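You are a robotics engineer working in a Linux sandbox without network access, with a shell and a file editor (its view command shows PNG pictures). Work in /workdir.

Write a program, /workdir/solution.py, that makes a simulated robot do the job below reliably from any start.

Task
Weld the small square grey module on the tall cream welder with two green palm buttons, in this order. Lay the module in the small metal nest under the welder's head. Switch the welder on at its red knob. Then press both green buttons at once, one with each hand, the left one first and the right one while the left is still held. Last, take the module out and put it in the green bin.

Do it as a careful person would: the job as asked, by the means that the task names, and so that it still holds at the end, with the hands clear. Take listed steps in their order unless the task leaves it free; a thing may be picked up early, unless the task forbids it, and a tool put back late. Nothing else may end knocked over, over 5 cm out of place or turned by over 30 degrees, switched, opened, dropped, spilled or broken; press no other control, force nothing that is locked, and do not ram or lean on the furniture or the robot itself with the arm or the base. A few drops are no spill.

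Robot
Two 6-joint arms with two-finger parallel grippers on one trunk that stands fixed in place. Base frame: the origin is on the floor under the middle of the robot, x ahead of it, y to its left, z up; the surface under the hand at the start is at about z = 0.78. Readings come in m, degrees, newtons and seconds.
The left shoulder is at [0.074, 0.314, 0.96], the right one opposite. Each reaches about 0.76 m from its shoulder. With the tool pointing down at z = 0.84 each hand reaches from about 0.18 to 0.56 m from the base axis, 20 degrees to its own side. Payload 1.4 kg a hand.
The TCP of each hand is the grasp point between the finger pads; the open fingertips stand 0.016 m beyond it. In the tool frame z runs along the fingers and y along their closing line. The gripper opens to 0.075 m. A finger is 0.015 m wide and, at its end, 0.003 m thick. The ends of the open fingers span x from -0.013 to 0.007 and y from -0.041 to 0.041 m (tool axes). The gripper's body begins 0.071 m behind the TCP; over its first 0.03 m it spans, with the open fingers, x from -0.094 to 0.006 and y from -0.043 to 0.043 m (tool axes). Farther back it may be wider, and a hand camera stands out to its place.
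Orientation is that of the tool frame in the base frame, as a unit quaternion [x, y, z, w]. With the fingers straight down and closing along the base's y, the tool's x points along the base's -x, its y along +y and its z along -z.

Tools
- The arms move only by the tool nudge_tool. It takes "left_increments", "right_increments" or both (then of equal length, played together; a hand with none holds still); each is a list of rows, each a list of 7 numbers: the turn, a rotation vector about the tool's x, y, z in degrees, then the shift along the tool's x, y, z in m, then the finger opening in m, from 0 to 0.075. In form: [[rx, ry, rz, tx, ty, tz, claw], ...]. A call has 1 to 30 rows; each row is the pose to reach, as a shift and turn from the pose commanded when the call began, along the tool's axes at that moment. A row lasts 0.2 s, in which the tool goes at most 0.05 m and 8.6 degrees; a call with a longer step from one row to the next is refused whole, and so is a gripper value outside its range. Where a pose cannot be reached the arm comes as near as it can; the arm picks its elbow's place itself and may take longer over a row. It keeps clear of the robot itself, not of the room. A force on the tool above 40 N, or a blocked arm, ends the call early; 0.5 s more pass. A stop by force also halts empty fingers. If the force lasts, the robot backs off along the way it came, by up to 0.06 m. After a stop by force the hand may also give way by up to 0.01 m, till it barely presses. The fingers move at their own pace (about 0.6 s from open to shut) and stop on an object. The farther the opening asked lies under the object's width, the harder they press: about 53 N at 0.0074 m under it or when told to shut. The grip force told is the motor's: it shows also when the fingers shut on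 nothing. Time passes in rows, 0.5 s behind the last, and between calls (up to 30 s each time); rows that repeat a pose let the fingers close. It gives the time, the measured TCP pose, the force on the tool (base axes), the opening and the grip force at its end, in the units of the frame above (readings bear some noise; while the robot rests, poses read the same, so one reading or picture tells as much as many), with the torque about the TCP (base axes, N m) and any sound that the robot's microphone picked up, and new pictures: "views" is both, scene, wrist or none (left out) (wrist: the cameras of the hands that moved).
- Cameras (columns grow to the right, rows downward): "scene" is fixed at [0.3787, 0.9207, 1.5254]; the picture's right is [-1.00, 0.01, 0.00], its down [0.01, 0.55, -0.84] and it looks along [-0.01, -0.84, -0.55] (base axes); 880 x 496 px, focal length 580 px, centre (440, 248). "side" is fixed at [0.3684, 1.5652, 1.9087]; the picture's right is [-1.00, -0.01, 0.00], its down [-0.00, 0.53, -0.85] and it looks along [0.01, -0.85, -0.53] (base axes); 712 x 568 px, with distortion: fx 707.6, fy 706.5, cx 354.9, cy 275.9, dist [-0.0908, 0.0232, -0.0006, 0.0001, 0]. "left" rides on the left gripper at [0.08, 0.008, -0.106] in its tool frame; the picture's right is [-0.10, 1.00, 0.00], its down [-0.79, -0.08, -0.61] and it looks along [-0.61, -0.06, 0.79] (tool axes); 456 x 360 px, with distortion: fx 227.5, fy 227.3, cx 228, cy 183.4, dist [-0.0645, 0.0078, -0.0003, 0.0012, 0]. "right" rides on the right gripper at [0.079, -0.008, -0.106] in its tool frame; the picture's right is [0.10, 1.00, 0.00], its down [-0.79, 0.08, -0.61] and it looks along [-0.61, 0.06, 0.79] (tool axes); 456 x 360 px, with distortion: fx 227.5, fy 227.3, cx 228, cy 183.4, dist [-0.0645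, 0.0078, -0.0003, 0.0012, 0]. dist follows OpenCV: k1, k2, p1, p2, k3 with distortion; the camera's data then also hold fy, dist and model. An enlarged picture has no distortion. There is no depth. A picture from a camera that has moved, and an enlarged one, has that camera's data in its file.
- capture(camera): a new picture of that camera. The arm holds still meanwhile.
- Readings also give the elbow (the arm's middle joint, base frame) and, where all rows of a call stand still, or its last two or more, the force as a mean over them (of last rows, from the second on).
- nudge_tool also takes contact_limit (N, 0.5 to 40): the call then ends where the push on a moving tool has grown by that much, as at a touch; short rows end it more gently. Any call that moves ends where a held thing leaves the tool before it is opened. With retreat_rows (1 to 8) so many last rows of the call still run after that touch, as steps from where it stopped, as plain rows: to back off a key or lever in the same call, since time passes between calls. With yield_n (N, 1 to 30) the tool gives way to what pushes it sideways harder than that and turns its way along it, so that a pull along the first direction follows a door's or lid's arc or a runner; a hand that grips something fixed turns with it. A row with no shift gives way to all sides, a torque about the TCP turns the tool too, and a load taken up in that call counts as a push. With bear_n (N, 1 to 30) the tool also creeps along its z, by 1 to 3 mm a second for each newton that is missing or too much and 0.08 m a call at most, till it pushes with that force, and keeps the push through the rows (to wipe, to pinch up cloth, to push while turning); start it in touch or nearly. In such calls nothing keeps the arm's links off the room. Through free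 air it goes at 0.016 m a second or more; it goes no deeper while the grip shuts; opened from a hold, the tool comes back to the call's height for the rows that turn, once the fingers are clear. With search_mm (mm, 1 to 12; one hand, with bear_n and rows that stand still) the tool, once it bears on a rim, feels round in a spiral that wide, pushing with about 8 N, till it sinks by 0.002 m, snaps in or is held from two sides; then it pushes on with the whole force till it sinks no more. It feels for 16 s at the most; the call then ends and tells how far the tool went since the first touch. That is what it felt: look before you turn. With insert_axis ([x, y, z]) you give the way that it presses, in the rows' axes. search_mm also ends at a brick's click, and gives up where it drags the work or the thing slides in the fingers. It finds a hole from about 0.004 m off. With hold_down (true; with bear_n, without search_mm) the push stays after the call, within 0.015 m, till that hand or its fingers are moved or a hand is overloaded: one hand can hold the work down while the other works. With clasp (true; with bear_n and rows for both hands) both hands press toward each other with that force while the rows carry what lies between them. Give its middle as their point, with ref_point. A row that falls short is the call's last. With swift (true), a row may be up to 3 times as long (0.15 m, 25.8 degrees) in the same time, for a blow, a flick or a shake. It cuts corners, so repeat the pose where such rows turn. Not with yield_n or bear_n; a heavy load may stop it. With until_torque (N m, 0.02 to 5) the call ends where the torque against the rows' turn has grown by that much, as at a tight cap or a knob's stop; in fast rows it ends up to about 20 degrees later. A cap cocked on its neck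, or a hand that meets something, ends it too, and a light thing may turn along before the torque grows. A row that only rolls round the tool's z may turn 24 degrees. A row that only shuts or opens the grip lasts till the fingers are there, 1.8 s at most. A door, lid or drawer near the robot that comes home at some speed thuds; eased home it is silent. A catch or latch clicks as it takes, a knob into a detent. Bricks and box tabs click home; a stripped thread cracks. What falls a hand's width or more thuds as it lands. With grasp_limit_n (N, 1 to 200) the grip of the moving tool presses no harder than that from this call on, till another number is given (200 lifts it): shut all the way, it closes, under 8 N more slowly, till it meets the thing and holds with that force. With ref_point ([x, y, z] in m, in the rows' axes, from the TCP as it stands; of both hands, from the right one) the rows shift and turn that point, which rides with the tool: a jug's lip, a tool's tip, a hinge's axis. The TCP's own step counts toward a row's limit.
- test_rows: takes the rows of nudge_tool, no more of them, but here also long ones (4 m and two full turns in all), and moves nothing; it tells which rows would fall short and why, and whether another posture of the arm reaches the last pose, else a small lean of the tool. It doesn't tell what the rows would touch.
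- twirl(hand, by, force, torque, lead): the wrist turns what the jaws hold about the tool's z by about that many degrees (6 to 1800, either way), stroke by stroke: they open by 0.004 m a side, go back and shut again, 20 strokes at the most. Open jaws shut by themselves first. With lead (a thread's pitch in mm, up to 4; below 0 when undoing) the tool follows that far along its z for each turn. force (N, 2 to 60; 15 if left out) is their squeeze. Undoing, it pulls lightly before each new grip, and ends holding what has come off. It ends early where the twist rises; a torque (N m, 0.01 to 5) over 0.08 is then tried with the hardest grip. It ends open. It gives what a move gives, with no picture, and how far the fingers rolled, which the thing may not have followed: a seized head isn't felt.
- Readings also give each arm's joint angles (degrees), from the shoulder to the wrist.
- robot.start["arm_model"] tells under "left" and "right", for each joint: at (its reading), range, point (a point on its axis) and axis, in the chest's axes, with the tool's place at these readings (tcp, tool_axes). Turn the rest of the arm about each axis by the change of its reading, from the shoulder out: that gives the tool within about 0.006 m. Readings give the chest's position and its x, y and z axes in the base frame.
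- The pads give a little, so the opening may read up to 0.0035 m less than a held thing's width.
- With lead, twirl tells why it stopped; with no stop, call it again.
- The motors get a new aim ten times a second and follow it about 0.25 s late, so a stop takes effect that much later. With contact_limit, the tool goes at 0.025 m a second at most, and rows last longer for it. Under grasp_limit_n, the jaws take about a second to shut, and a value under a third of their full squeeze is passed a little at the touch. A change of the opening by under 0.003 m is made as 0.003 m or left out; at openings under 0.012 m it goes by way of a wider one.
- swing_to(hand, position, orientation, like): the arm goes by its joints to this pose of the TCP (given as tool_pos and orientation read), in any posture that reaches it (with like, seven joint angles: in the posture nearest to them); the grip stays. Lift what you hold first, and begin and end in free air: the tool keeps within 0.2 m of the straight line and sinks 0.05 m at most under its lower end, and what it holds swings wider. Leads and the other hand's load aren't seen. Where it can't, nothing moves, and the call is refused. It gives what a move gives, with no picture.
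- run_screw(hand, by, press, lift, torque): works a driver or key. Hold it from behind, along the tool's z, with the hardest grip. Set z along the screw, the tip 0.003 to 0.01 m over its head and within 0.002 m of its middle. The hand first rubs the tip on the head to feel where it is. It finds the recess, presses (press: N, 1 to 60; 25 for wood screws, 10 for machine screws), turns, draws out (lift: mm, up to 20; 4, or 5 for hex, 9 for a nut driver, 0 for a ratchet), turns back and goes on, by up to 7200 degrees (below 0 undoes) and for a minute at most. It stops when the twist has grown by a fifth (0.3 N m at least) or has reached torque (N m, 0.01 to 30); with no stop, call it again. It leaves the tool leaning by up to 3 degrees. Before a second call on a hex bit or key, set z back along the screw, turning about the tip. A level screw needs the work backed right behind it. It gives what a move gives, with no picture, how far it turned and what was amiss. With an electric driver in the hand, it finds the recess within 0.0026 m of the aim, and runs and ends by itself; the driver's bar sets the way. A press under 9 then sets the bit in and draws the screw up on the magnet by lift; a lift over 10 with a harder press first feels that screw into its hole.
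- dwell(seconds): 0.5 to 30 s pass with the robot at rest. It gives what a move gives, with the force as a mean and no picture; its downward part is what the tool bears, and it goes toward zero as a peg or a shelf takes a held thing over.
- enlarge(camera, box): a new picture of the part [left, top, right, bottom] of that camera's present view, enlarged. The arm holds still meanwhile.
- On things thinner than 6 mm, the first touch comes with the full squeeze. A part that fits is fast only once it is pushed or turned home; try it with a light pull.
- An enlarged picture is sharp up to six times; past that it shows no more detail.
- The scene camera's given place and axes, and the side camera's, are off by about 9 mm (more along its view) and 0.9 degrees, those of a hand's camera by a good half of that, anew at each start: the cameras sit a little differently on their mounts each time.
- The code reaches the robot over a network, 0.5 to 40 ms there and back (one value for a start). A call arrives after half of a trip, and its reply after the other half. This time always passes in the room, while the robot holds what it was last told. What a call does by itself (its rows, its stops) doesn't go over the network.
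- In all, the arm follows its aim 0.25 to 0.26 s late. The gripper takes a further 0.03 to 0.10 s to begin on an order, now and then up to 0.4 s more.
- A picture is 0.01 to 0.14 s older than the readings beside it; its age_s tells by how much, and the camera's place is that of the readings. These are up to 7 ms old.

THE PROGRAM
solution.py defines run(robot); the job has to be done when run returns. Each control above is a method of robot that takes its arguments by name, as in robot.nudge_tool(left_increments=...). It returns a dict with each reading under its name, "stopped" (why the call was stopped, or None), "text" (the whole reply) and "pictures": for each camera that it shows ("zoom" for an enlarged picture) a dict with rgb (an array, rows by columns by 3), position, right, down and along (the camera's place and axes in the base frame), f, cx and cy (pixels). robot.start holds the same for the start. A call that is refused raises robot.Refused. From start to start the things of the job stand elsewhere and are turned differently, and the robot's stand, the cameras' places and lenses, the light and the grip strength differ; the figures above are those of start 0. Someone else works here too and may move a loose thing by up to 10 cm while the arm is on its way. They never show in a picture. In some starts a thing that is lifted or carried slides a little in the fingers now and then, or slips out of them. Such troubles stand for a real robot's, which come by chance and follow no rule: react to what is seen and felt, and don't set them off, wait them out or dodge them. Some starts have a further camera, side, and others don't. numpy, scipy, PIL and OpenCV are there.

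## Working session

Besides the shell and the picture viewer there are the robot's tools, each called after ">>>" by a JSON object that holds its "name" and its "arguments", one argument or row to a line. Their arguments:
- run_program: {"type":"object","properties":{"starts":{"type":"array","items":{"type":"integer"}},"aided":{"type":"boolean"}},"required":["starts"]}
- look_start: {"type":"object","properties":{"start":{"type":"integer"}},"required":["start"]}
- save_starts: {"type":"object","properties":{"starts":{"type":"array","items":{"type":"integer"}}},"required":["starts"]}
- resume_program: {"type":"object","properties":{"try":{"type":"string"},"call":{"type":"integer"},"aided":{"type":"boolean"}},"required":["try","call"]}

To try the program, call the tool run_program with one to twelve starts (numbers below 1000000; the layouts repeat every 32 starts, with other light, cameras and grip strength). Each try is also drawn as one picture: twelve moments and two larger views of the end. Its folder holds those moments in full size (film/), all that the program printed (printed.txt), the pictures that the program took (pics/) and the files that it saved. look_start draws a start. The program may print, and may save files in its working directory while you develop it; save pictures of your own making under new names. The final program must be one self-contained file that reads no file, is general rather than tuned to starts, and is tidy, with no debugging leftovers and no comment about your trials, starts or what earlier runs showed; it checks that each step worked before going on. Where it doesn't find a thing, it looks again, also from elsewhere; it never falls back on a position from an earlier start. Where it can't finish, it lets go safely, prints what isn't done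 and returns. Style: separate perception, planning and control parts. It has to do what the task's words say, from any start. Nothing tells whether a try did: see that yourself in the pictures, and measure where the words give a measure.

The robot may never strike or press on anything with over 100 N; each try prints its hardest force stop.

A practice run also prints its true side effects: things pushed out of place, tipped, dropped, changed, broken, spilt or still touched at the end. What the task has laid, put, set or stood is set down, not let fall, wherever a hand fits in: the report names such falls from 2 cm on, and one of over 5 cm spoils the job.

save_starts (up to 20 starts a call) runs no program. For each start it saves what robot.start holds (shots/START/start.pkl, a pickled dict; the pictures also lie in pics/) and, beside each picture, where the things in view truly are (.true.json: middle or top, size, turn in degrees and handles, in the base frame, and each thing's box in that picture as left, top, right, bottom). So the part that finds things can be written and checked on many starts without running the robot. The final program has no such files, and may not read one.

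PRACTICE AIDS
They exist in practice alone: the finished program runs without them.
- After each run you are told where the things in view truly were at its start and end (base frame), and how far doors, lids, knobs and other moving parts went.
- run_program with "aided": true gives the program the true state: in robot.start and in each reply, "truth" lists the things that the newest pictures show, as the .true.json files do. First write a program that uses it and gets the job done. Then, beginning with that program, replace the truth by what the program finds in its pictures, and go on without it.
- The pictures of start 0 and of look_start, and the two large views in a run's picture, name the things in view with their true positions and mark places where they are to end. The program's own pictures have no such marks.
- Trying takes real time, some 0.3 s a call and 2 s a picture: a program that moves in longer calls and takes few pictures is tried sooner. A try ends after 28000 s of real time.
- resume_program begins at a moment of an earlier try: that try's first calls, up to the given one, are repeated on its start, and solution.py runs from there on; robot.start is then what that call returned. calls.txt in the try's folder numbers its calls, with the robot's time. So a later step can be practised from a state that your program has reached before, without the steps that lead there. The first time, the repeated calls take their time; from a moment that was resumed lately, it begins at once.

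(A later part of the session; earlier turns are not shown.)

>>> {"name": "run_program", "arguments": {
  "starts": [170,171,172,173,174,175,176,177,178,179,180,181],
  "aided": false
}}

```text
start 170: the program ran to its end; ended at 356 s after 227 calls; force stops 0; side effects: none; picture: runs/047_start170/film.png
truly, at the start (base frame, m): switch module middle [0.693, 0.307, 0.79], turned -179.0 degrees; ultrasonic welder nest top [0.69, 0.0, 0.825], turned -90.0 degrees; ultrasonic welder power switch middle [0.639, 0.0, 1.07], turned to -0.0 degrees (shut 0.0, open 90.0); ultrasonic welder left palm button middle [0.64, 0.115, 0.822], slid to -0.0 (shut 0.0, open 0.004); ultrasonic welder right palm button middle [0.64, -0.115, 0.822], slid to -0.0 (shut 0.0, open 0.004); parts bin middle [0.606, -0.244, 0.81], turned -37.0 degrees; insulating tape middle [0.59, 0.431, 0.789], turned 0.0 degrees; ultrasonic welder tool middle [0.69, 0.0, 0.91], slid to -0.0 (shut 0.0, open 0.012); ultrasonic welder ram middle [0.69, 0.0, 1.008], slid to -0.0 (shut 0.0, open 0.06)
truly, at the end (base frame, m): switch module middle [0.607, -0.232, 0.794], turned -142.0 degrees; ultrasonic welder nest top [0.69, 0.0, 0.825], turned -90.0 degrees; ultrasonic welder power switch middle [0.639, 0.0, 1.07], turned to 90.0 degrees (shut 0.0, open 90.0); ultrasonic welder left palm button middle [0.64, 0.115, 0.822], slid to -0.0 (shut 0.0, open 0.004); ultrasonic welder right palm button middle [0.64, -0.115, 0.822], slid to -0.0 (shut 0.0, open 0.004); parts bin middle [0.606, -0.244, 0.81], turned -37.0 degrees; insulating tape middle [0.59, 0.431, 0.789], turned 0.0 degrees
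truly, parts that move: ultrasonic welder power switch turns from 0 (shut) to 90 (open) degrees: -0 at the start, -0 to 90 on the way, 90 at the end; ultrasonic welder left palm button slides from 0 (shut) to 4 (open) mm: -0 at the start, -0 to 4 on the way, -0 at the end; ultrasonic welder right palm button slides from 0 (shut) to 4 (open) mm: -0 at the start, -0 to 4 on the way, -0 at the end; ultrasonic welder tool slides from 0 (shut) to 12 (open) mm: -0 at the start, -0 to 6.8 on the way, -0 at the end; ultrasonic welder ram slides from 0 (shut) to 60 (open) mm: -0 at the start, -0 to 60 on the way, -0 at the end
Done: lay the module in the nest.
Done: switch the welder on.
Done: press both green buttons.
Done: put the module in the green bin.

start 171: the program ran to its end; ended at 311 s after 196 calls; force stops 0; side effects: none; picture: runs/047_start171/film.png
truly, at the start (base frame, m): switch module middle [0.512, 0.144, 0.79], turned 52.0 degrees; ultrasonic welder nest top [0.64, 0.1, 0.825], turned -90.0 degrees; ultrasonic welder power switch middle [0.589, 0.1, 1.07], turned to -0.0 degrees (shut 0.0, open 90.0); ultrasonic welder left palm button middle [0.59, 0.215, 0.822], slid to -0.0 (shut 0.0, open 0.004); ultrasonic welder right palm button middle [0.59, -0.015, 0.822], slid to -0.0 (shut 0.0, open 0.004); parts bin middle [0.61, -0.287, 0.81], turned 25.0 degrees; insulating tape middle [0.54, 0.417, 0.789], turned 0.0 degrees; ultrasonic welder tool middle [0.64, 0.1, 0.91], slid to -0.0 (shut 0.0, open 0.012); ultrasonic welder ram middle [0.64, 0.1, 1.008], slid to -0.0 (shut 0.0, open 0.06); cross screwdriver middle [0.6, -0.63, 0.795], turned 15.0 degrees
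truly, at the end (base frame, m): switch module middle [0.605, -0.304, 0.794], turned 40.0 degrees; ultrasonic welder nest top [0.64, 0.1, 0.825], turned -90.0 degrees; ultrasonic welder power switch middle [0.589, 0.1, 1.07], turned to 90.0 degrees (shut 0.0, open 90.0); ultrasonic welder left palm button middle [0.59, 0.215, 0.822], slid to -0.0 (shut 0.0, open 0.004); ultrasonic welder right palm button middle [0.59, -0.015, 0.822], slid to -0.0 (shut 0.0, open 0.004); parts bin middle [0.61, -0.287, 0.81], turned 25.0 degrees; insulating tape middle [0.54, 0.417, 0.789], turned 0.0 degrees; cross screwdriver middle [0.6, -0.63, 0.795], turned 15.0 degrees
truly, parts that move: ultrasonic welder power switch turns from 0 (shut) to 90 (open) degrees: -0 at the start, -0 to 90 on the way, 90 at the end; ultrasonic welder left palm button slides from 0 (shut) to 4 (open) mm: -0 at the start, -0 to 4 on the way, -0 at the end; ultrasonic welder right palm button slides from 0 (shut) to 4 (open) mm: -0 at the start, -0 to 4 on the way, -0 at the end; ultrasonic welder tool slides from 0 (shut) to 12 (open) mm: -0 at the start, -0 to -0 on the way, -0 at the end; ultrasonic welder ram slides from 0 (shut) to 60 (open) mm: -0 at the start, -0 to -0 on the way, -0 at the end; screw station power switch turns from 0 (shut) to 90 (open) degrees: -0 at the start, -0 to -0 on the way, -0 at the end
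Done: lay the module in the nest.
Done: switch the welder on.
Done: press both green buttons.
Done: put the module in the green bin.

start 172: the program ran to its end; ended at 209 s after 144 calls; force stops 0; side effects: none; picture: runs/047_start172/film.png
truly, at the start (base frame, m): switch module middle [0.67, 0.217, 0.79], turned -4.0 degrees; ultrasonic welder nest top [0.69, 0.0, 0.825], turned -90.0 degrees; ultrasonic welder power switch middle [0.639, 0.0, 1.07], turned to -0.0 degrees (shut 0.0, open 90.0); ultrasonic welder left palm button middle [0.64, 0.115, 0.822], slid to -0.0 (shut 0.0, open 0.004); ultrasonic welder right palm button middle [0.64, -0.115, 0.822], slid to -0.0 (shut 0.0, open 0.004); parts bin middle [0.683, -0.312, 0.81], turned 161.0 degrees; insulating tape middle [0.713, 0.36, 0.789], turned 0.0 degrees; ultrasonic welder tool middle [0.69, 0.0, 0.91], slid to -0.0 (shut 0.0, open 0.012); ultrasonic welder ram middle [0.69, 0.0, 1.008], slid to -0.0 (shut 0.0, open 0.06)
truly, at the end (base frame, m): switch module middle [0.726, 0.188, 0.79], turned -2.0 degrees; ultrasonic welder nest top [0.69, 0.0, 0.825], turned -90.0 degrees; ultrasonic welder power switch middle [0.639, 0.0, 1.07], turned to -0.0 degrees (shut 0.0, open 90.0); ultrasonic welder left palm button middle [0.64, 0.115, 0.822], slid to -0.0 (shut 0.0, open 0.004); ultrasonic welder right palm button middle [0.64, -0.115, 0.822], slid to -0.0 (shut 0.0, open 0.004); parts bin middle [0.683, -0.312, 0.81], turned 161.0 degrees
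truly, parts that move: ultrasonic welder power switch turns from 0 (shut) to 90 (open) degrees: -0 at the start, -0 to -0 on the way, -0 at the end; ultrasonic welder left palm button slides from 0 (shut) to 4 (open) mm: -0 at the start, -0 to -0 on the way, -0 at the end; ultrasonic welder right palm button slides from 0 (shut) to 4 (open) mm: -0 at the start, -0 to -0 on the way, -0 at the end; ultrasonic welder tool slides from 0 (shut) to 12 (open) mm: -0 at the start, -0 to -0 on the way, -0 at the end; ultrasonic welder ram slides from 0 (shut) to 60 (open) mm: -0 at the start, -0 to -0 on the way, -0 at the end
Trying again: the module isn't where it was.
Beginning the step again: the module couldn't be brought there.
Beginning the step again: the module couldn't be brought there.
Stopped: the module couldn't be brought there. Not done: lay the module in the nest; switch the welder on; press both green buttons; put the module in the green bin.

start 173: the program ran to its end; ended at 341 s after 220 calls; force stops 0; side effects: none; picture: runs/047_start173/film.png
truly, at the start (base frame, m): switch module middle [0.484, 0.338, 0.79], turned -50.0 degrees; ultrasonic welder nest top [0.64, 0.05, 0.825], turned -90.0 degrees; ultrasonic welder power switch middle [0.589, 0.05, 1.07], turned to -0.0 degrees (shut 0.0, open 90.0); ultrasonic welder left palm button middle [0.59, 0.165, 0.822], slid to -0.0 (shut 0.0, open 0.004); ultrasonic welder right palm button middle [0.59, -0.065, 0.822], slid to -0.0 (shut 0.0, open 0.004); parts bin middle [0.618, -0.267, 0.81], turned -170.0 degrees; insulating tape middle [0.54, 0.473, 0.789], turned 0.0 degrees; ultrasonic welder tool middle [0.64, 0.05, 0.91], slid to -0.0 (shut 0.0, open 0.012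); ultrasonic welder ram middle [0.64, 0.05, 1.008], slid to -0.0 (shut 0.0, open 0.06); cross screwdriver middle [0.6, -0.68, 0.795], turned 15.0 degrees
truly, at the end (base frame, m): switch module middle [0.572, -0.274, 0.794], turned -79.0 degrees; ultrasonic welder nest top [0.64, 0.05, 0.825], turned -90.0 degrees; ultrasonic welder power switch middle [0.589, 0.05, 1.07], turned to 90.0 degrees (shut 0.0, open 90.0); ultrasonic welder left palm button middle [0.59, 0.165, 0.822], slid to -0.0 (shut 0.0, open 0.004); ultrasonic welder right palm button middle [0.59, -0.065, 0.822], slid to -0.0 (shut 0.0, open 0.004); parts bin middle [0.618, -0.267, 0.81], turned -170.0 degrees; insulating tape middle [0.54, 0.473, 0.789], turned 0.0 degrees
truly, parts that move: ultrasonic welder power switch turns from 0 (shut) to 90 (open) degrees: -0 at the start, -0 to 90 on the way, 90 at the end; ultrasonic welder left palm button slides from 0 (shut) to 4 (open) mm: -0 at the start, -0 to 4 on the way, -0 at the end; ultrasonic welder right palm button slides from 0 (shut) to 4 (open) mm: -0 at the start, -0 to 4 on the way, -0 at the end; ultrasonic welder tool slides from 0 (shut) to 12 (open) mm: -0 at the start, -0 to 6.8 on the way, -0 at the end; ultrasonic welder ram slides from 0 (shut) to 60 (open) mm: -0 at the start, -0 to 60 on the way, -0 at the end
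Trying again: the module isn't where it was.
Done: lay the module in the nest.
Done: switch the welder on.
Done: press both green buttons.
Done: put the module in the green bin.

start 174: the program ran to its end; ended at 302 s after 200 calls; force stops 0; side effects: none; picture: runs/047_start174/film.png
truly, at the start (base frame, m): switch module middle [0.588, 0.388, 0.79], turned 94.0 degrees; ultrasonic welder nest top [0.64, 0.1, 0.825], turned -90.0 degrees; ultrasonic welder power switch middle [0.589, 0.1, 1.07], turned to -0.0 degrees (shut 0.0, open 90.0); ultrasonic welder left palm button middle [0.59, 0.215, 0.822], slid to -0.0 (shut 0.0, open 0.004); ultrasonic welder right palm button middle [0.59, -0.015, 0.822], slid to -0.0 (shut 0.0, open 0.004); parts bin middle [0.755, -0.2, 0.81], turned 0.0 degrees; cross screwdriver middle [0.6, -0.63, 0.795], turned 15.0 degrees; insulating tape middle [0.715, 0.46, 0.789], turned 0.0 degrees
truly, at the end (base frame, m): switch module middle [0.747, -0.205, 0.794], turned 87.0 degrees; ultrasonic welder nest top [0.64, 0.1, 0.825], turned -90.0 degrees; ultrasonic welder power switch middle [0.589, 0.1, 1.07], turned to 90.0 degrees (shut 0.0, open 90.0); ultrasonic welder left palm button middle [0.59, 0.215, 0.822], slid to -0.0 (shut 0.0, open 0.004); ultrasonic welder right palm button middle [0.59, -0.015, 0.822], slid to -0.0 (shut 0.0, open 0.004); parts bin middle [0.755, -0.2, 0.81], turned 0.0 degrees; cross screwdriver middle [0.6, -0.63, 0.795], turned 15.0 degrees
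truly, parts that move: ultrasonic welder power switch turns from 0 (shut) to 90 (open) degrees: -0 at the start, -0 to 90 on the way, 90 at the end; ultrasonic welder left palm button slides from 0 (shut) to 4 (open) mm: -0 at the start, -0 to 4 on the way, -0 at the end; ultrasonic welder right palm button slides from 0 (shut) to 4 (open) mm: -0 at the start, -0 to 4 on the way, -0 at the end; ultrasonic welder tool slides from 0 (shut) to 12 (open) mm: -0 at the start, -0 to 5.1 on the way, -0 at the end; ultrasonic welder ram slides from 0 (shut) to 60 (open) mm: -0 at the start, -0 to 58.2 on the way, -0 at the end
Done: lay the module in the nest.
Done: switch the welder on.
Done: press both green buttons.
Done: put the module in the green bin.

start 175: the program ran to its end; ended at 278 s after 173 calls; force stops 0; side effects: none; picture: runs/047_start175/film.png
truly, at the start (base frame, m): switch module middle [0.509, 0.275, 0.79], turned -127.0 degrees; ultrasonic welder nest top [0.64, 0.0, 0.825], turned -90.0 degrees; ultrasonic welder power switch middle [0.589, 0.0, 1.07], turned to -0.0 degrees (shut 0.0, open 90.0); ultrasonic welder left palm button middle [0.59, 0.115, 0.822], slid to -0.0 (shut 0.0, open 0.004); ultrasonic welder right palm button middle [0.59, -0.115, 0.822], slid to -0.0 (shut 0.0, open 0.004); parts bin middle [0.553, -0.261, 0.81], turned 94.0 degrees; insulating tape middle [0.605, 0.36, 0.789], turned 0.0 degrees; ultrasonic welder tool middle [0.64, 0.0, 0.91], slid to -0.0 (shut 0.0, open 0.012); ultrasonic welder ram middle [0.64, 0.0, 1.008], slid to -0.0 (shut 0.0, open 0.06)
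truly, at the end (base frame, m): switch module middle [0.548, -0.235, 0.794], turned -71.0 degrees; ultrasonic welder nest top [0.64, 0.0, 0.825], turned -90.0 degrees; ultrasonic welder power switch middle [0.589, 0.0, 1.07], turned to 90.0 degrees (shut 0.0, open 90.0); ultrasonic welder left palm button middle [0.59, 0.115, 0.822], slid to -0.0 (shut 0.0, open 0.004); ultrasonic welder right palm button middle [0.59, -0.115, 0.822], slid to -0.0 (shut 0.0, open 0.004); parts bin middle [0.553, -0.261, 0.81], turned 94.0 degrees; insulating tape middle [0.605, 0.36, 0.789], turned 0.0 degrees
truly, parts that move: ultrasonic welder power switch turns from 0 (shut) to 90 (open) degrees: -0 at the start, -0 to 90 on the way, 90 at the end; ultrasonic welder left palm button slides from 0 (shut) to 4 (open) mm: -0 at the start, -0 to 4 on the way, -0 at the end; ultrasonic welder right palm button slides from 0 (shut) to 4 (open) mm: -0 at the start, -0 to 4 on the way, -0 at the end; ultrasonic welder tool slides from 0 (shut) to 12 (open) mm: -0 at the start, -0 to 6.8 on the way, -0 at the end; ultrasonic welder ram slides from 0 (shut) to 60 (open) mm: -0 at the start, -0 to 60 on the way, -0 at the end
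Done: lay the module in the nest.
Done: switch the welder on.
Done: press both green buttons.
Done: put the module in the green bin.

start 176: the program ran to its end; ended at 376 s after 246 calls; force stops 0; side effects: none; picture: runs/047_start176/film.png
truly, at the start (base frame, m): switch module middle [0.564, 0.29, 0.79], turned 49.0 degrees; ultrasonic welder nest top [0.64, -0.05, 0.825], turned -90.0 degrees; ultrasonic welder power switch middle [0.589, -0.05, 1.07], turned to -0.0 degrees (shut 0.0, open 90.0); ultrasonic welder left palm button middle [0.59, 0.065, 0.822], slid to -0.0 (shut 0.0, open 0.004); ultrasonic welder right palm button middle [0.59, -0.165, 0.822], slid to -0.0 (shut 0.0, open 0.004); parts bin middle [0.66, -0.33, 0.81], turned -80.0 degrees; ultrasonic welder tool middle [0.64, -0.05, 0.91], slid to -0.0 (shut 0.0, open 0.012); ultrasonic welder ram middle [0.64, -0.05, 1.008], slid to -0.0 (shut 0.0, open 0.06); insulating tape middle [0.671, 0.31, 0.789], turned 0.0 degrees
truly, at the end (base frame, m): switch module middle [0.672, -0.314, 0.794], turned 11.0 degrees; ultrasonic welder nest top [0.64, -0.05, 0.825], turned -90.0 degrees; ultrasonic welder power switch middle [0.589, -0.05, 1.07], turned to 90.0 degrees (shut 0.0, open 90.0); ultrasonic welder left palm button middle [0.59, 0.065, 0.822], slid to -0.0 (shut 0.0, open 0.004); ultrasonic welder right palm button middle [0.59, -0.165, 0.822], slid to -0.0 (shut 0.0, open 0.004); parts bin middle [0.66, -0.33, 0.81], turned -80.0 degrees; insulating tape middle [0.671, 0.31, 0.789], turned 0.0 degrees
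truly, parts that move: ultrasonic welder power switch turns from 0 (shut) to 90 (open) degrees: -0 at the start, -0 to 90 on the way, 90 at the end; ultrasonic welder left palm button slides from 0 (shut) to 4 (open) mm: -0 at the start, -0 to 4 on the way, -0 at the end; ultrasonic welder right palm button slides from 0 (shut) to 4 (open) mm: -0 at the start, -0 to 4 on the way, -0 at the end; ultrasonic welder tool slides from 0 (shut) to 12 (open) mm: -0 at the start, -0 to -0 on the way, -0 at the end; ultrasonic welder ram slides from 0 (shut) to 60 (open) mm: -0 at the start, -0 to -0 on the way, -0 at the end
Done: lay the module in the nest.
Done: switch the welder on.
Done: press both green buttons.
Done: put the module in the green bin.

start 177: the program ran to its end; ended at 647 s after 405 calls; force stops 0; side effects: none; picture: runs/047_start177/film.png
truly, at the start (base frame, m): switch module middle [0.495, -0.012, 0.79], turned 84.0 degrees; ultrasonic welder nest top [0.64, 0.0, 0.825], turned -90.0 degrees; ultrasonic welder power switch middle [0.589, 0.0, 1.07], turned to -0.0 degrees (shut 0.0, open 90.0); ultrasonic welder left palm button middle [0.59, 0.115, 0.822], slid to -0.0 (shut 0.0, open 0.004); ultrasonic welder right palm button middle [0.59, -0.115, 0.822], slid to -0.0 (shut 0.0, open 0.004); parts bin middle [0.608, -0.512, 0.81], turned 16.0 degrees; insulating tape middle [0.54, 0.232, 0.789], turned 0.0 degrees; ultrasonic welder tool middle [0.64, 0.0, 0.91], slid to -0.0 (shut 0.0, open 0.012); ultrasonic welder ram middle [0.64, 0.0, 1.008], slid to -0.0 (shut 0.0, open 0.06)
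truly, at the end (base frame, m): switch module middle [0.601, -0.528, 0.794], turned 46.0 degrees; ultrasonic welder nest top [0.64, 0.0, 0.825], turned -90.0 degrees; ultrasonic welder power switch middle [0.589, 0.0, 1.07], turned to 90.0 degrees (shut 0.0, open 90.0); ultrasonic welder left palm button middle [0.59, 0.115, 0.822], slid to -0.0 (shut 0.0, open 0.004); ultrasonic welder right palm button middle [0.59, -0.115, 0.822], slid to -0.0 (shut 0.0, open 0.004); parts bin middle [0.608, -0.512, 0.81], turned 16.0 degrees; insulating tape middle [0.54, 0.232, 0.789], turned 0.0 degrees
truly, parts that move: ultrasonic welder power switch turns from 0 (shut) to 90 (open) degrees: -0 at the start, -0 to 90 on the way, 90 at the end; ultrasonic welder left palm button slides from 0 (shut) to 4 (open) mm: -0 at the start, -0 to 4 on the way, -0 at the end; ultrasonic welder right palm button slides from 0 (shut) to 4 (open) mm: -0 at the start, -0 to 4 on the way, -0 at the end; ultrasonic welder tool slides from 0 (shut) to 12 (open) mm: -0 at the start, -0 to -0 on the way, -0 at the end; ultrasonic welder ram slides from 0 (shut) to 60 (open) mm: -0 at the start, -0 to -0 on the way, -0 at the end; screw station power switch turns from 0 (shut) to 90 (open) degrees: -0 at the start, -0 to -0 on the way, -0 at the end
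Done: lay the module in the nest.
Done: switch the welder on.
Done: press both green buttons.
Trying again: the module couldn't be found.
Beginning the step again: the module couldn't be found.
Stopped: the module couldn't be found. Not done: put the module in the green bin.

start 178: the program ran to its end; ended at 332 s after 205 calls; force stops 0; side effects: none; picture: runs/047_start178/film.png
truly, at the start (base frame, m): switch module middle [0.687, 0.386, 0.79], turned 0.0 degrees; ultrasonic welder nest top [0.69, 0.05, 0.825], turned -90.0 degrees; ultrasonic welder power switch middle [0.639, 0.05, 1.07], turned to -0.0 degrees (shut 0.0, open 90.0); ultrasonic welder left palm button middle [0.64, 0.165, 0.822], slid to -0.0 (shut 0.0, open 0.004); ultrasonic welder right palm button middle [0.64, -0.065, 0.822], slid to -0.0 (shut 0.0, open 0.004); parts bin middle [0.685, -0.224, 0.81], turned -151.0 degrees; ultrasonic welder tool middle [0.69, 0.05, 0.91], slid to -0.0 (shut 0.0, open 0.012); ultrasonic welder ram middle [0.69, 0.05, 1.008], slid to -0.0 (shut 0.0, open 0.06); insulating tape middle [0.775, 0.41, 0.789], turned 0.0 degrees
truly, at the end (base frame, m): switch module middle [0.646, -0.252, 0.794], turned 30.0 degrees; ultrasonic welder nest top [0.69, 0.05, 0.825], turned -90.0 degrees; ultrasonic welder power switch middle [0.639, 0.05, 1.07], turned to 90.0 degrees (shut 0.0, open 90.0); ultrasonic welder left palm button middle [0.64, 0.165, 0.822], slid to -0.0 (shut 0.0, open 0.004); ultrasonic welder right palm button middle [0.64, -0.065, 0.822], slid to -0.0 (shut 0.0, open 0.004); parts bin middle [0.685, -0.224, 0.81], turned -150.0 degrees
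truly, parts that move: ultrasonic welder power switch turns from 0 (shut) to 90 (open) degrees: -0 at the start, -0 to 90 on the way, 90 at the end; ultrasonic welder left palm button slides from 0 (shut) to 4 (open) mm: -0 at the start, -0 to 4 on the way, -0 at the end; ultrasonic welder right palm button slides from 0 (shut) to 4 (open) mm: -0 at the start, -0 to 3.6 on the way, -0 at the end; ultrasonic welder tool slides from 0 (shut) to 12 (open) mm: -0 at the start, -0 to -0 on the way, -0 at the end; ultrasonic welder ram slides from 0 (shut) to 60 (open) mm: -0 at the start, -0 to -0 on the way, -0 at the end
Done: lay the module in the nest.
Done: switch the welder on.
Done: press both green buttons.
Done: put the module in the green bin.

start 179: the program ran to its end; ended at 324 s after 202 calls; force stops 0; side effects: none; picture: runs/047_start179/film.png
truly, at the start (base frame, m): switch module middle [0.492, 0.266, 0.79], turned 147.0 degrees; ultrasonic welder nest top [0.64, 0.0, 0.825], turned -90.0 degrees; ultrasonic welder power switch middle [0.589, 0.0, 1.07], turned to -0.0 degrees (shut 0.0, open 90.0); ultrasonic welder left palm button middle [0.59, 0.115, 0.822], slid to -0.0 (shut 0.0, open 0.004); ultrasonic welder right palm button middle [0.59, -0.115, 0.822], slid to -0.0 (shut 0.0, open 0.004); parts bin middle [0.558, -0.319, 0.81], turned 16.0 degrees; insulating tape middle [0.627, 0.36, 0.789], turned 0.0 degrees; ultrasonic welder tool middle [0.64, 0.0, 0.91], slid to -0.0 (shut 0.0, open 0.012); ultrasonic welder ram middle [0.64, 0.0, 1.008], slid to -0.0 (shut 0.0, open 0.06)
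truly, at the end (base frame, m): switch module middle [0.563, -0.319, 0.794], turned 136.0 degrees; ultrasonic welder nest top [0.64, 0.0, 0.825], turned -90.0 degrees; ultrasonic welder power switch middle [0.589, 0.0, 1.07], turned to 90.0 degrees (shut 0.0, open 90.0); ultrasonic welder left palm button middle [0.59, 0.115, 0.822], slid to -0.0 (shut 0.0, open 0.004); ultrasonic welder right palm button middle [0.59, -0.115, 0.822], slid to -0.0 (shut 0.0, open 0.004); parts bin middle [0.558, -0.319, 0.81], turned 16.0 degrees
truly, parts that move: ultrasonic welder power switch turns from 0 (shut) to 90 (open) degrees: -0 at the start, -0 to 90 on the way, 90 at the end; ultrasonic welder left palm button slides from 0 (shut) to 4 (open) mm: -0 at the start, -0 to 4 on the way, -0 at the end; ultrasonic welder right palm button slides from 0 (shut) to 4 (open) mm: -0 at the start, -0 to 4 on the way, -0 at the end; ultrasonic welder tool slides from 0 (shut) to 12 (open) mm: -0 at the start, -0 to -0 on the way, -0 at the end; ultrasonic welder ram slides from 0 (shut) to 60 (open) mm: -0 at the start, -0 to -0 on the way, -0 at the end
Done: lay the module in the nest.
Done: switch the welder on.
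Done: press both green buttons.
Trying again: the module slipped out of the fingers.
Done: put the module in the green bin.

start 180: the program ran to its end; ended at 348 s after 225 calls; force stops 0; side effects: none; picture: runs/047_start180/film.png
truly, at the start (base frame, m): switch module middle [0.626, 0.349, 0.79], turned 25.0 degrees; ultrasonic welder nest top [0.69, 0.1, 0.825], turned -90.0 degrees; ultrasonic welder power switch middle [0.639, 0.1, 1.07], turned to -0.0 degrees (shut 0.0, open 90.0); ultrasonic welder left palm button middle [0.64, 0.215, 0.822], slid to -0.0 (shut 0.0, open 0.004); ultrasonic welder right palm button middle [0.64, -0.015, 0.822], slid to -0.0 (shut 0.0, open 0.004); parts bin middle [0.68, -0.22, 0.81], turned 155.0 degrees; ultrasonic welder tool middle [0.69, 0.1, 0.91], slid to -0.0 (shut 0.0, open 0.012); ultrasonic welder ram middle [0.69, 0.1, 1.008], slid to -0.0 (shut 0.0, open 0.06); insulating tape middle [0.771, 0.46, 0.789], turned 0.0 degrees; cross screwdriver middle [0.65, -0.63, 0.795], turned 15.0 degrees
truly, at the end (base frame, m): switch module middle [0.669, -0.204, 0.794], turned -10.0 degrees; ultrasonic welder nest top [0.69, 0.1, 0.825], turned -90.0 degrees; ultrasonic welder power switch middle [0.639, 0.1, 1.07], turned to 90.0 degrees (shut 0.0, open 90.0); ultrasonic welder left palm button middle [0.64, 0.215, 0.822], slid to -0.0 (shut 0.0, open 0.004); ultrasonic welder right palm button middle [0.64, -0.015, 0.822], slid to -0.0 (shut 0.0, open 0.004); parts bin middle [0.68, -0.22, 0.81], turned 155.0 degrees
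truly, parts that move: ultrasonic welder power switch turns from 0 (shut) to 90 (open) degrees: -0 at the start, -0 to 90 on the way, 90 at the end; ultrasonic welder left palm button slides from 0 (shut) to 4 (open) mm: -0 at the start, -0 to 4 on the way, -0 at the end; ultrasonic welder right palm button slides from 0 (shut) to 4 (open) mm: -0 at the start, -0 to 4 on the way, -0 at the end; ultrasonic welder tool slides from 0 (shut) to 12 (open) mm: -0 at the start, -0 to -0 on the way, -0 at the end; ultrasonic welder ram slides from 0 (shut) to 60 (open) mm: -0 at the start, -0 to -0 on the way, -0 at the end
Done: lay the module in the nest.
Done: switch the welder on.
Done: press both green buttons.
Done: put the module in the green bin.

start 181: the program ran to its end; ended at 279 s after 174 calls; force stops 0; side effects: none; picture: runs/047_start181/film.png
truly, at the start (base frame, m): switch module middle [0.507, 0.148, 0.79], turned 133.0 degrees; ultrasonic welder nest top [0.64, 0.0, 0.825], turned -90.0 degrees; ultrasonic welder power switch middle [0.589, 0.0, 1.07], turned to -0.0 degrees (shut 0.0, open 90.0); ultrasonic welder left palm button middle [0.59, 0.115, 0.822], slid to -0.0 (shut 0.0, open 0.004); ultrasonic welder right palm button middle [0.59, -0.115, 0.822], slid to -0.0 (shut 0.0, open 0.004); parts bin middle [0.595, -0.367, 0.81], turned -152.0 degrees; insulating tape middle [0.656, 0.36, 0.789], turned 0.0 degrees; ultrasonic welder tool middle [0.64, 0.0, 0.91], slid to -0.0 (shut 0.0, open 0.012); ultrasonic welder ram middle [0.64, 0.0, 1.008], slid to -0.0 (shut 0.0, open 0.06)
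truly, at the end (base frame, m): switch module middle [0.581, -0.361, 0.794], turned 42.0 degrees; ultrasonic welder nest top [0.64, 0.0, 0.825], turned -90.0 degrees; ultrasonic welder power switch middle [0.589, 0.0, 1.07], turned to 90.0 degrees (shut 0.0, open 90.0); ultrasonic welder left palm button middle [0.59, 0.115, 0.822], slid to -0.0 (shut 0.0, open 0.004); ultrasonic welder right palm button middle [0.59, -0.115, 0.822], slid to -0.0 (shut 0.0, open 0.004); parts bin middle [0.595, -0.367, 0.81], turned -152.0 degrees; insulating tape middle [0.656, 0.36, 0.789], turned 0.0 degrees
truly, parts that move: ultrasonic welder power switch turns from 0 (shut) to 90 (open) degrees: -0 at the start, -0 to 90 on the way, 90 at the end; ultrasonic welder left palm button slides from 0 (shut) to 4 (open) mm: -0 at the start, -0 to 4 on the way, -0 at the end; ultrasonic welder right palm button slides from 0 (shut) to 4 (open) mm: -0 at the start, -0 to 4 on the way, -0 at the end; ultrasonic welder tool slides from 0 (shut) to 12 (open) mm: -0 at the start, -0 to 6.8 on the way, -0 at the end; ultrasonic welder ram slides from 0 (shut) to 60 (open) mm: -0 at the start, -0 to 60 on the way, -0 at the end; screw station power switch turns from 0 (shut) to 90 (open) degrees: -0 at the start, -0 to -0 on the way, -0 at the end
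Done: lay the module in the nest.
Done: switch the welder on.
Done: press both green buttons.
Done: put the module in the green bin.
```

```bash
cd /workdir && ls runs/047_start172 runs/047_start177 && cat runs/047_start177/printed.txt && cat runs/047_start177/calls.txt | cut -c1-160 | sed -n 170,260p
```

```text
runs/047_start172:
calls.txt
film
film.png
pics
printed.txt
solution.py

runs/047_start177:
calls.txt
film
film.png
pics
printed.txt
solution.py
Done: lay the module in the nest.
Done: switch the welder on.
Done: press both green buttons.
Trying again: the module couldn't be found.
Beginning the step again: the module couldn't be found.
Stopped: the module couldn't be found. Not done: put the module in the green bin.
170 271.1 s nudge_tool
171 272.1 s dwell
172 273.0 s nudge_tool
173 274.0 s dwell
174 275.4 s nudge_tool
175 277.4 s nudge_tool
176 278.4 s dwell
177 278.4 s capture
178 278.4 s enlarge
179 280.4 s nudge_tool
180 281.4 s dwell
181 281.4 s capture
182 281.4 s enlarge
183 282.4 s nudge_tool
184 283.4 s dwell
185 283.4 s capture
186 286.1 s nudge_tool
187 287.1 s dwell
188 287.1 s capture
189 290.0 s nudge_tool
190 292.8 s nudge_tool
191 293.8 s dwell
192 293.8 s capture
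193 296.8 s nudge_tool
194 297.8 s dwell
195 297.8 s capture
196 302.6 s nudge_tool
197 303.6 s dwell
198 303.6 s capture
199 306.5 s nudge_tool
200 309.1 s nudge_tool
201 310.1 s dwell
202 310.1 s capture
203 313.4 s nudge_tool
204 314.4 s dwell
205 314.4 s capture
206 318.8 s nudge_tool
207 319.9 s dwell
208 319.9 s capture
209 322.4 s nudge_tool
210 323.4 s dwell
211 323.4 s capture
212 326.2 s nudge_tool
213 330.2 s nudge_tool
214 331.2 s dwell
215 331.2 s capture
216 336.3 s nudge_tool
217 337.3 s dwell
218 337.4 s capture
219 343.0 s nudge_tool
220 344.1 s dwell
221 344.1 s capture
222 347.3 s nudge_tool
223 350.7 s nudge_tool
224 351.7 s dwell
225 351.7 s capture
226 354.8 s nudge_tool
227 355.8 s dwell
228 355.8 s capture
229 361.6 s nudge_tool
230 362.6 s dwell
231 362.7 s capture
232 365.3 s nudge_tool
233 366.3 s dwell
234 366.3 s capture
235 369.7 s nudge_tool
236 372.3 s nudge_tool
237 373.3 s dwell
238 373.3 s capture
239 377.1 s nudge_tool
240 378.1 s dwell
241 378.1 s capture
242 382.1 s nudge_tool
243 383.1 s dwell
244 383.2 s capture
245 386.3 s nudge_tool
246 388.6 s nudge_tool
247 389.6 s dwell
248 389.7 s capture
249 393.0 s nudge_tool
250 394.0 s dwell
251 394.0 s capture
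252 396.0 s nudge_tool
253 397.1 s nudge_tool
254 397.9 s nudge_tool
255 400.9 s nudge_tool
256 401.9 s dwell
257 401.9 s capture
258 406.3 s nudge_tool
259 409.1 s nudge_tool
260 410.1 s dwell
```

View /workdir/runs/047_start177/film.png

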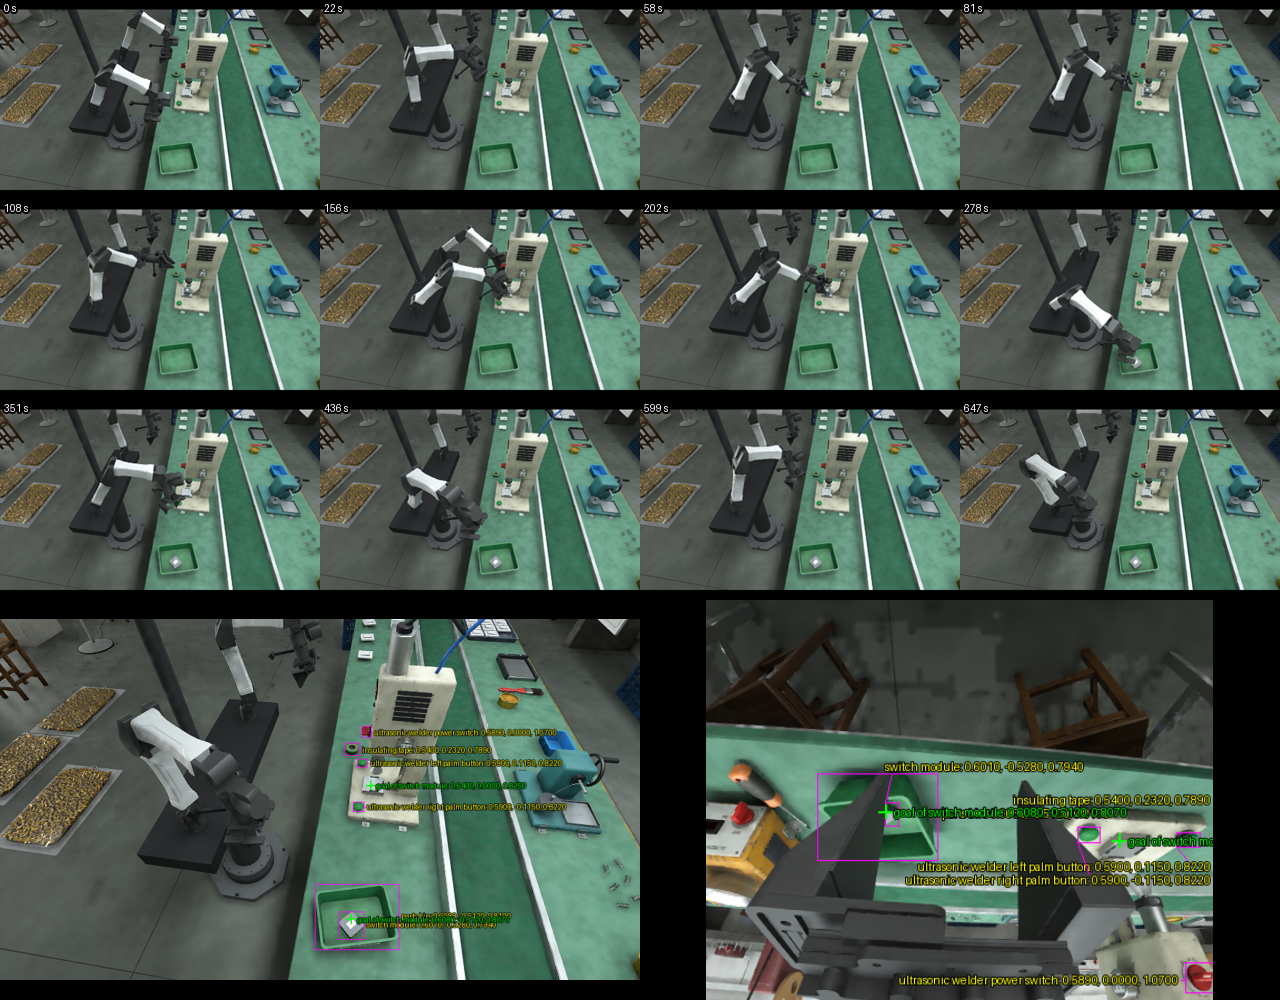

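View /workdir/runs/047_start172/film.png

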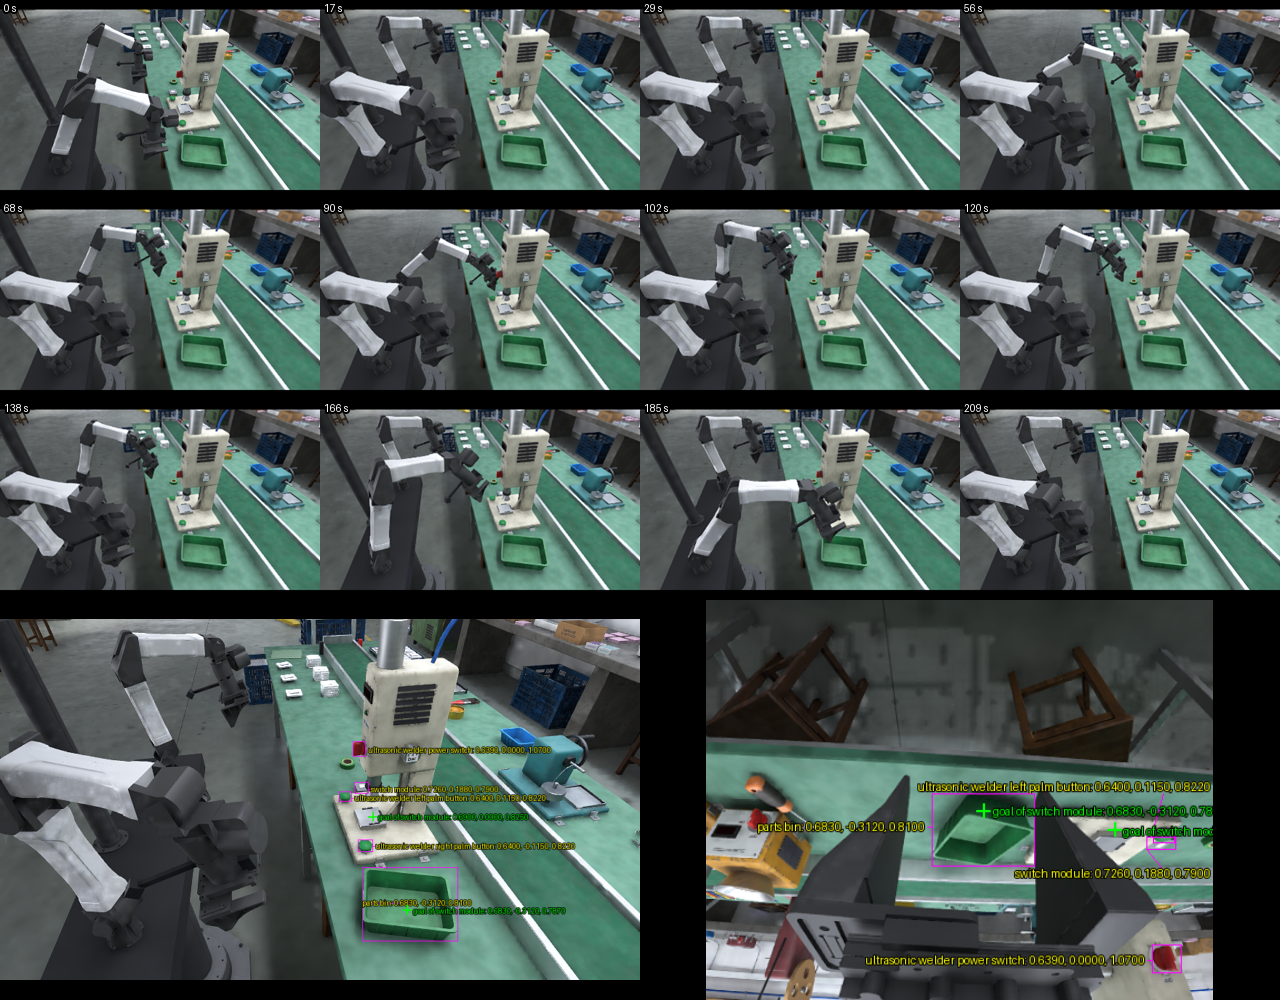

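```bash
cd /workdir && cat src/i_job.py
```

```text
# ---------------------------------------------------------------- control: handling the module

GRIP_NEWTONS = 45.0
MOST_TRANSFERS = 12
NEST_AIM, NEST_PLAY = 0.004, 0.0075
CLOSE_BY, PUSH_DRIFT = 0.03, 0.003


def tie_to_welder(scene, hand):
    """Correct a hand's calibration by a close look at the welder; tells whether it showed."""
    return register(scene, hand, hand.look(apply(scene.welder, box((-0.07, 0.04), (-0.135, 0.135), (-0.01, 0.12)))))


def face_nest(scene, hand, pose):
    """Go to a pose before the nest, and tie the hand to the welder there or else from a little higher."""
    for rise in (0, 0.02, 0.04):
        go(scene, hand, shifted(pose, [-rise, 0, rise]))
        if tie_to_welder(scene, hand):
            return hand.move([pose], SLOW) if rise else None
    raise Trouble(f"the {hand.side} hand's camera didn't make out the welder")


def hover(scene, transfer):
    """Bring the open hand near the module for a last look; returns the module's frame as it shows then.

    The flattest grips bring the camera down to the table, so for them the module is seen from a steeper pose.
    """
    hand, stance, flat = transfer.hand, scene.stance, tilt_of(transfer.grip) > max(FREE_TILTS) + 1
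    make_room(scene, hand)
    if flat and scene.on_welder(transfer.source):
        face_nest(scene, hand, scene.approach(transfer.source, transfer.grip)[0])
        return transfer.source
    pose = scene.approach(transfer.source, FREE_GRIPS[-1] if flat else transfer.grip)[0]
    poses = [pose, shifted(pose, [-0.02, 0, 0.03]), *scene.viewpoints(hand, transfer.source[:3, 3], NEAR)[:1]]
    if not any(measure_module(scene, hand) for _ in visit(scene, hand, poses)):
        raise Mishap("the module isn't where it was")
    source = min(quarter_turns(scene.module, 180), key=lambda turn: gap_between(turn, transfer.source)[1])
    if scene.stance != stance or np.any(np.greater(gap_between(source, transfer.source), (0.012, 10))):
        raise Mishap("the module has been moved")
    if gap_between(hand.pose, pose)[0] > 0.05:
        go(scene, hand, scene.approach(source, transfer.grip)[0])
    elif flat:
        hand.move(scene.approach(source, transfer.grip)[:1], SLOW)
    if flat:
        tie_to_welder(scene, hand)
    return source


def take(scene, transfer):
    """Grip the module and lift it."""
    hand, source = transfer.hand, hover(scene, transfer)
    *above, down = scene.approach(source, transfer.grip)
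    hand.reach(above)
    if hand.feel(down) > 0.007:
        raise Trouble("the fingers met something on their way down")
    hand.set_opening(0.0, grasp_limit_n=GRIP_NEWTONS)
    if hand.width > HELD_WIDTHS[1]:
        hand.set_opening(WIDE_OPEN)
        hand.reach([shifted(hand.pose, [0, 0, 0.004])])
        hand.set_opening(0.0, grasp_limit_n=GRIP_NEWTONS)
    if not hand.holds():
        raise Trouble("the fingers didn't shut on the module")
    ahead, _, height = (inverse(source) @ hand.pose)[:3, 3]
    hand.carry(frame([ahead, 0, height], transfer.grip[:3, :3]))
    above = scene.approach(source, hand.grip)[:-1]
    draw_back(hand, above[-1:] if gap_between(source, transfer.target)[0] < CLOSE_BY / 2 else above)


def draw_back(hand, above):
    hand.reach(above[-1:], 0.005)
    if len(above) > 1:
        hand.move(above[:1], SLOW)


def lower(hand, pose):
    """Lower the held module till it stands on something, which should be at pose; tells how far off the hand is.

    The soft arm slides away from its shoulder as it pushes down, so it aims a little short.
    """
    away = normed(pose[:2, 3] - hand.arm.points[0][:2])
    for depth in (0.006, 0.013, 0.025, 0.04):
        if hand.feel(shifted(pose, [*-PUSH_DRIFT * away, -depth])) > 0.0035:
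            return hand.pose[:3, 3] - pose[:3, 3]
    raise Trouble("there is nothing under the module")


def release(scene, hand):
    hand.relax()
    scene.module, scene.fallen = scene.laid(hand.pose @ inverse(hand.grip)), False
    hand.set_opening(RELEASE_OPENING)
    hand.carry(None)


def set_down(scene, hand, spot, tolerance):
    """Stand the held module within tolerance of spot, let go and draw back."""
    *above, down = scene.approach(spot, hand.grip)
    hand.reach(above[-1:], min(tolerance, 0.004))
    miss = lower(hand, down)
    for _ in range(2):
        if np.linalg.norm(miss[:2]) > tolerance + 0.001:
            hand.relax()
            hand.reach([shifted(down, [0, 0, miss[2] + 0.008])])
            miss = lower(hand, down)
    if miss[2] > 0.015:
        raise Trouble("something is in the way under the module")
    release(scene, hand)
    draw_back(hand, [shifted(pose, [*miss[:2], max(miss[2], 0)]) for pose in above])
    hand.set_opening(WIDE_OPEN)


def over_bin(scene, hand, spot):
    """Bring the held module over spot in the bin, or over a new one if the bin has been moved; returns the spot."""
    for _ in range(4):
        go(scene, hand, scene.approach(spot, hand.grip)[0])
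        before = scene.bin
        find_bin_again(scene, hand)
        spot = plan_bin_spot(scene, hand, scene.bin @ inverse(before) @ spot)
        if spot is None:
            break
        if gap_between(hand.pose, scene.approach(spot, hand.grip)[0])[0] < 0.02:
            return spot
    raise Trouble("the bin is out of reach with this grip")


def put(scene, hand, spot):
    """Carry the held module to spot and leave it there."""
    if scene.on_welder(spot) and gap_between(hand.pose, spot @ hand.grip)[0] < CLOSE_BY:
        return set_down(scene, hand, spot, 0.002)
    if scene.on_welder(spot):
        face_nest(scene, hand, scene.approach(spot, hand.grip)[0])
        return set_down(scene, hand, spot, 0.002)
    if scene.in_bin(spot):
        return set_down(scene, hand, over_bin(scene, hand, spot), 0.008)
    go(scene, hand, scene.approach(spot, hand.grip)[0])
    set_down(scene, hand, spot, 0.008)


def park(scene, hand):
    """Set the held module down at a free place on the table or, failing that, right where it is."""
    hand.relax()
    with contextlib.suppress(Trouble):
        here = scene.lowered(hand.pose @ inverse(hand.grip))
        *above, _ = scene.approach(here, hand.grip)
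        if scene.on_welder(here) or hand.pose[2, 3] < above[-1][2, 3]:
            draw_back(hand, above)
    for spot in plan_parking(scene, hand)[:12:4]:
        with contextlib.suppress(Trouble):
            if hand.carrying():
                hand.relax()
                put(scene, hand, spot)
    with contextlib.suppress(Trouble):
        if hand.carrying():
            lower(hand, scene.lowered(hand.pose @ inverse(hand.grip)) @ hand.grip)
            release(scene, hand)


def let_go(scene, hand):
    """After trouble: set the module down if it is still held, and raise the open hand."""
    if hand.carrying():
        park(scene, hand)
    if hand.grip is not None:
        scene.module = scene.laid(hand.pose @ inverse(hand.grip))
        scene.fallen = scene.ever_fallen = True
        hand.carry(None)
    hand.relax()
    hand.set_opening(WIDE_OPEN)
    hand.play([shifted(hand.aim, [0, 0, 0.012])])


def bring(scene, spots, grips, stances, arrived):
    """Take the module to one of spots(), in one of the stances, till arrived(tries) is seen to hold.

    A module that fell into place is taken up and set down again, if there is room for that.
    """
    for tries in range(MOST_TRANSFERS):
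        if arrived(tries) and not scene.fallen:
            break
        transfer = plan_transfer(scene, spots(), grips) if scene.stance in stances else plan_righting(scene)
        if transfer is None:
            break
        try:
            take(scene, transfer)
            put(scene, transfer.hand, transfer.target)
            scene.stance, scene.failures = transfer.end_stance, Counter()
            inspect_module(scene, transfer.hand)
        except Trouble as trouble:
            print(f"Trying again: {trouble}.")
            scene.failures[transfer.kind()] += trouble.blame
            let_go(scene, transfer.hand)
            search_anew(scene)
            inspect_module(scene)
    if not arrived(MOST_TRANSFERS):
        raise Trouble("the module couldn't be brought there")


def load_nest(scene):
    search(scene)
    inspect_module(scene)
    bring(scene, lambda: [scene.welder], NEST_GRIPS, (FACE_UP,),
          lambda tries: scene.in_nest(scene.module, min(NEST_AIM + 0.0005 * max(tries - 2, 0), NEST_PLAY)))


def unload_nest(scene):
    inspect_bin(scene)
    inspect_module(scene)
    bring(scene, lambda: bin_spots(scene), FREE_GRIPS, (FACE_UP, FACE_DOWN), lambda _: scene.in_bin(scene.module))


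# ---------------------------------------------------------------- control: working the welder

BAR_WIDTHS = (0.005, 0.02)
PUSHES = (2, 2, 2, 2.5, 2.5, 3, 3, 4, 4, 4)


def is_on(scene, hand, pose):
    """Look at the welder's front from before the knob, which pose grips, and note whether the welder is on."""
    for back in (0, 0, 0.03, 0.06):
        go(scene, hand, pose @ frame((0, 0, -KNOB_HOVER - back)))
        before = hand.pose
        sight = hand.look(apply(scene.welder, KNOB + box((0, 0.025), (-0.04, 0.04), (-0.04, 0.11))))
        if register(scene, hand, sight, search=7) and gap_between(before, hand.pose)[0] < 0.012:
            scene.knob = KNOB_ON if display_lit(sight, scene.welder) else 0.0
            return scene.knob == KNOB_ON
    raise Trouble("the knob wasn't made out")


def turn_knob(hand, pose, start, end):
    """Take the knob's bar at pose with the fingers rolled by start, roll them to end, let go and draw back."""
    hand.reach([pose @ frame((0, 0, -0.025))])
    there = hand.feel(pose) < 0.007
    straight = hand.aim
    if there:
        hand.roll(start)
        hand.set_opening(0.0, grasp_limit_n=GRIP_NEWTONS)
        if BAR_WIDTHS[0] < hand.width < BAR_WIDTHS[1]:
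            hand.roll(end - start)
        hand.set_opening(KNOB_OPENING)
    back = frame((0, 0, -KNOB_HOVER))
    hand.play(in_steps([hand.aim, hand.aim @ back], *SLOW) + [straight @ back])


def switch_on(scene):
    hand, pose = plan_turn(scene)
    turns = [(0, KNOB_ON + 3), (0, KNOB_ON + 7), (60, KNOB_ON + 7)]
    make_room(scene, hand)
    hand.set_opening(KNOB_OPENING)
    while not is_on(scene, hand, pose):
        if not turns:
            raise Trouble("the welder's display stays dark")
        turn_knob(hand, pose, *turns.pop(0))
    rest(scene, [hand])
    hand.set_opening(WIDE_OPEN)


def poise(scene, hand):
    """Bring a hand's shut fingertips close over its button; returns the pose in which they will touch it."""
    pose = plan_press(scene, hand)
    if pose is None:
        raise Trouble(f"the {hand.side} button is out of reach")
    go(scene, hand, shifted(pose, [0, 0, BUTTON_HOVER]) @ frame((0, 0, -0.03)))
    register(scene, hand, hand.look(apply(scene.welder, BUTTONS[hand.side] + box(*[(-0.03, 0.03)] * 2, (-0.02, 0)))))
    hand.set_opening(0.0, grasp_limit_n=20)
    hand.reach([shifted(pose, [0, 0, 0.012])], 0.004)
    return pose


def hold_button(hand, pose):
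    """Push harder till the button clicks, then one step more, which keeps it down; tells all that was heard."""
    hand.feel(pose)
    heard = hand.heard
    for pushed, newtons in enumerate(PUSHES):
        clicked = pushed and "click" in heard
        stopped = hand.push_down(pose, newtons)
        heard += hand.heard
        if clicked or stopped or hand.pose[2, 3] < pose[2, 3] - 0.016:
            break
    return heard


def press_buttons(scene):
    """Hold the left button and press the right one; the thud of the welder's head tells that it has welded."""
    left, right = scene.hands["left"], scene.hands["right"]
    for _ in range(3):
        poses = {hand: poise(scene, hand) for hand in (left, right)}
        above = {hand: shifted(hand.aim, [0, 0, 0.02]) for hand in poses}
        held = "click" in hold_button(left, poses[left])
        welded = held and "thud" in hold_button(right, poses[right]) + right.wait(1.5)
        for hand in (right, left):
            hand.play(in_steps([hand.aim, above[hand]], *SLOW))
            hand.move([hand.pose @ frame((0, 0, -0.05))])
            hand.set_opening(WIDE_OPEN)
        if welded:
            return
        switch_on(scene)
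    raise Trouble("the welder's head wasn't heard to come down")


# ---------------------------------------------------------------- the job

STEPS = (("lay the module in the nest", load_nest), ("switch the welder on", switch_on),
         ("press both green buttons", press_buttons), ("put the module in the green bin", unload_nest))


def recover(scene):
    """Empty both hands, draw them back and take stock of the workplace anew."""
    for hand in scene.hands.values():
        let_go(scene, hand)
        rest(scene, [hand])
    for hand in scene.hands.values():
        face_welder(scene, hand)
    search_anew(scene)


def carry_out(scene, step):
    for _ in range(2):
        try:
            return step(scene)
        except (Trouble, scene.hands["left"].robot.Refused) as trouble:
            print(f"Beginning the step again: {trouble}.")
            recover(scene)
    return step(scene)


def run(robot):
    hands = {side: Hand(robot, side) for side in ("left", "right")}
    steps, scene = list(STEPS), None
    try:
        scene = find_welder(robot, hands)
        while steps:
            carry_out(scene, steps[0][1])
            print(f"Done: {steps.pop(0)[0]}.")
    except (Trouble, robot.Refused) as trouble:
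        print(f"Stopped: {trouble}. Not done: {'; '.join(name for name, _ in steps)}.")
    for hand in hands.values() if scene is not None else ():
        try:
            if steps:
                let_go(scene, hand)
            rest(scene, [hand])
        except (Trouble, robot.Refused) as trouble:
            print(f"The {hand.side} hand wasn't drawn back: {trouble}.")
```

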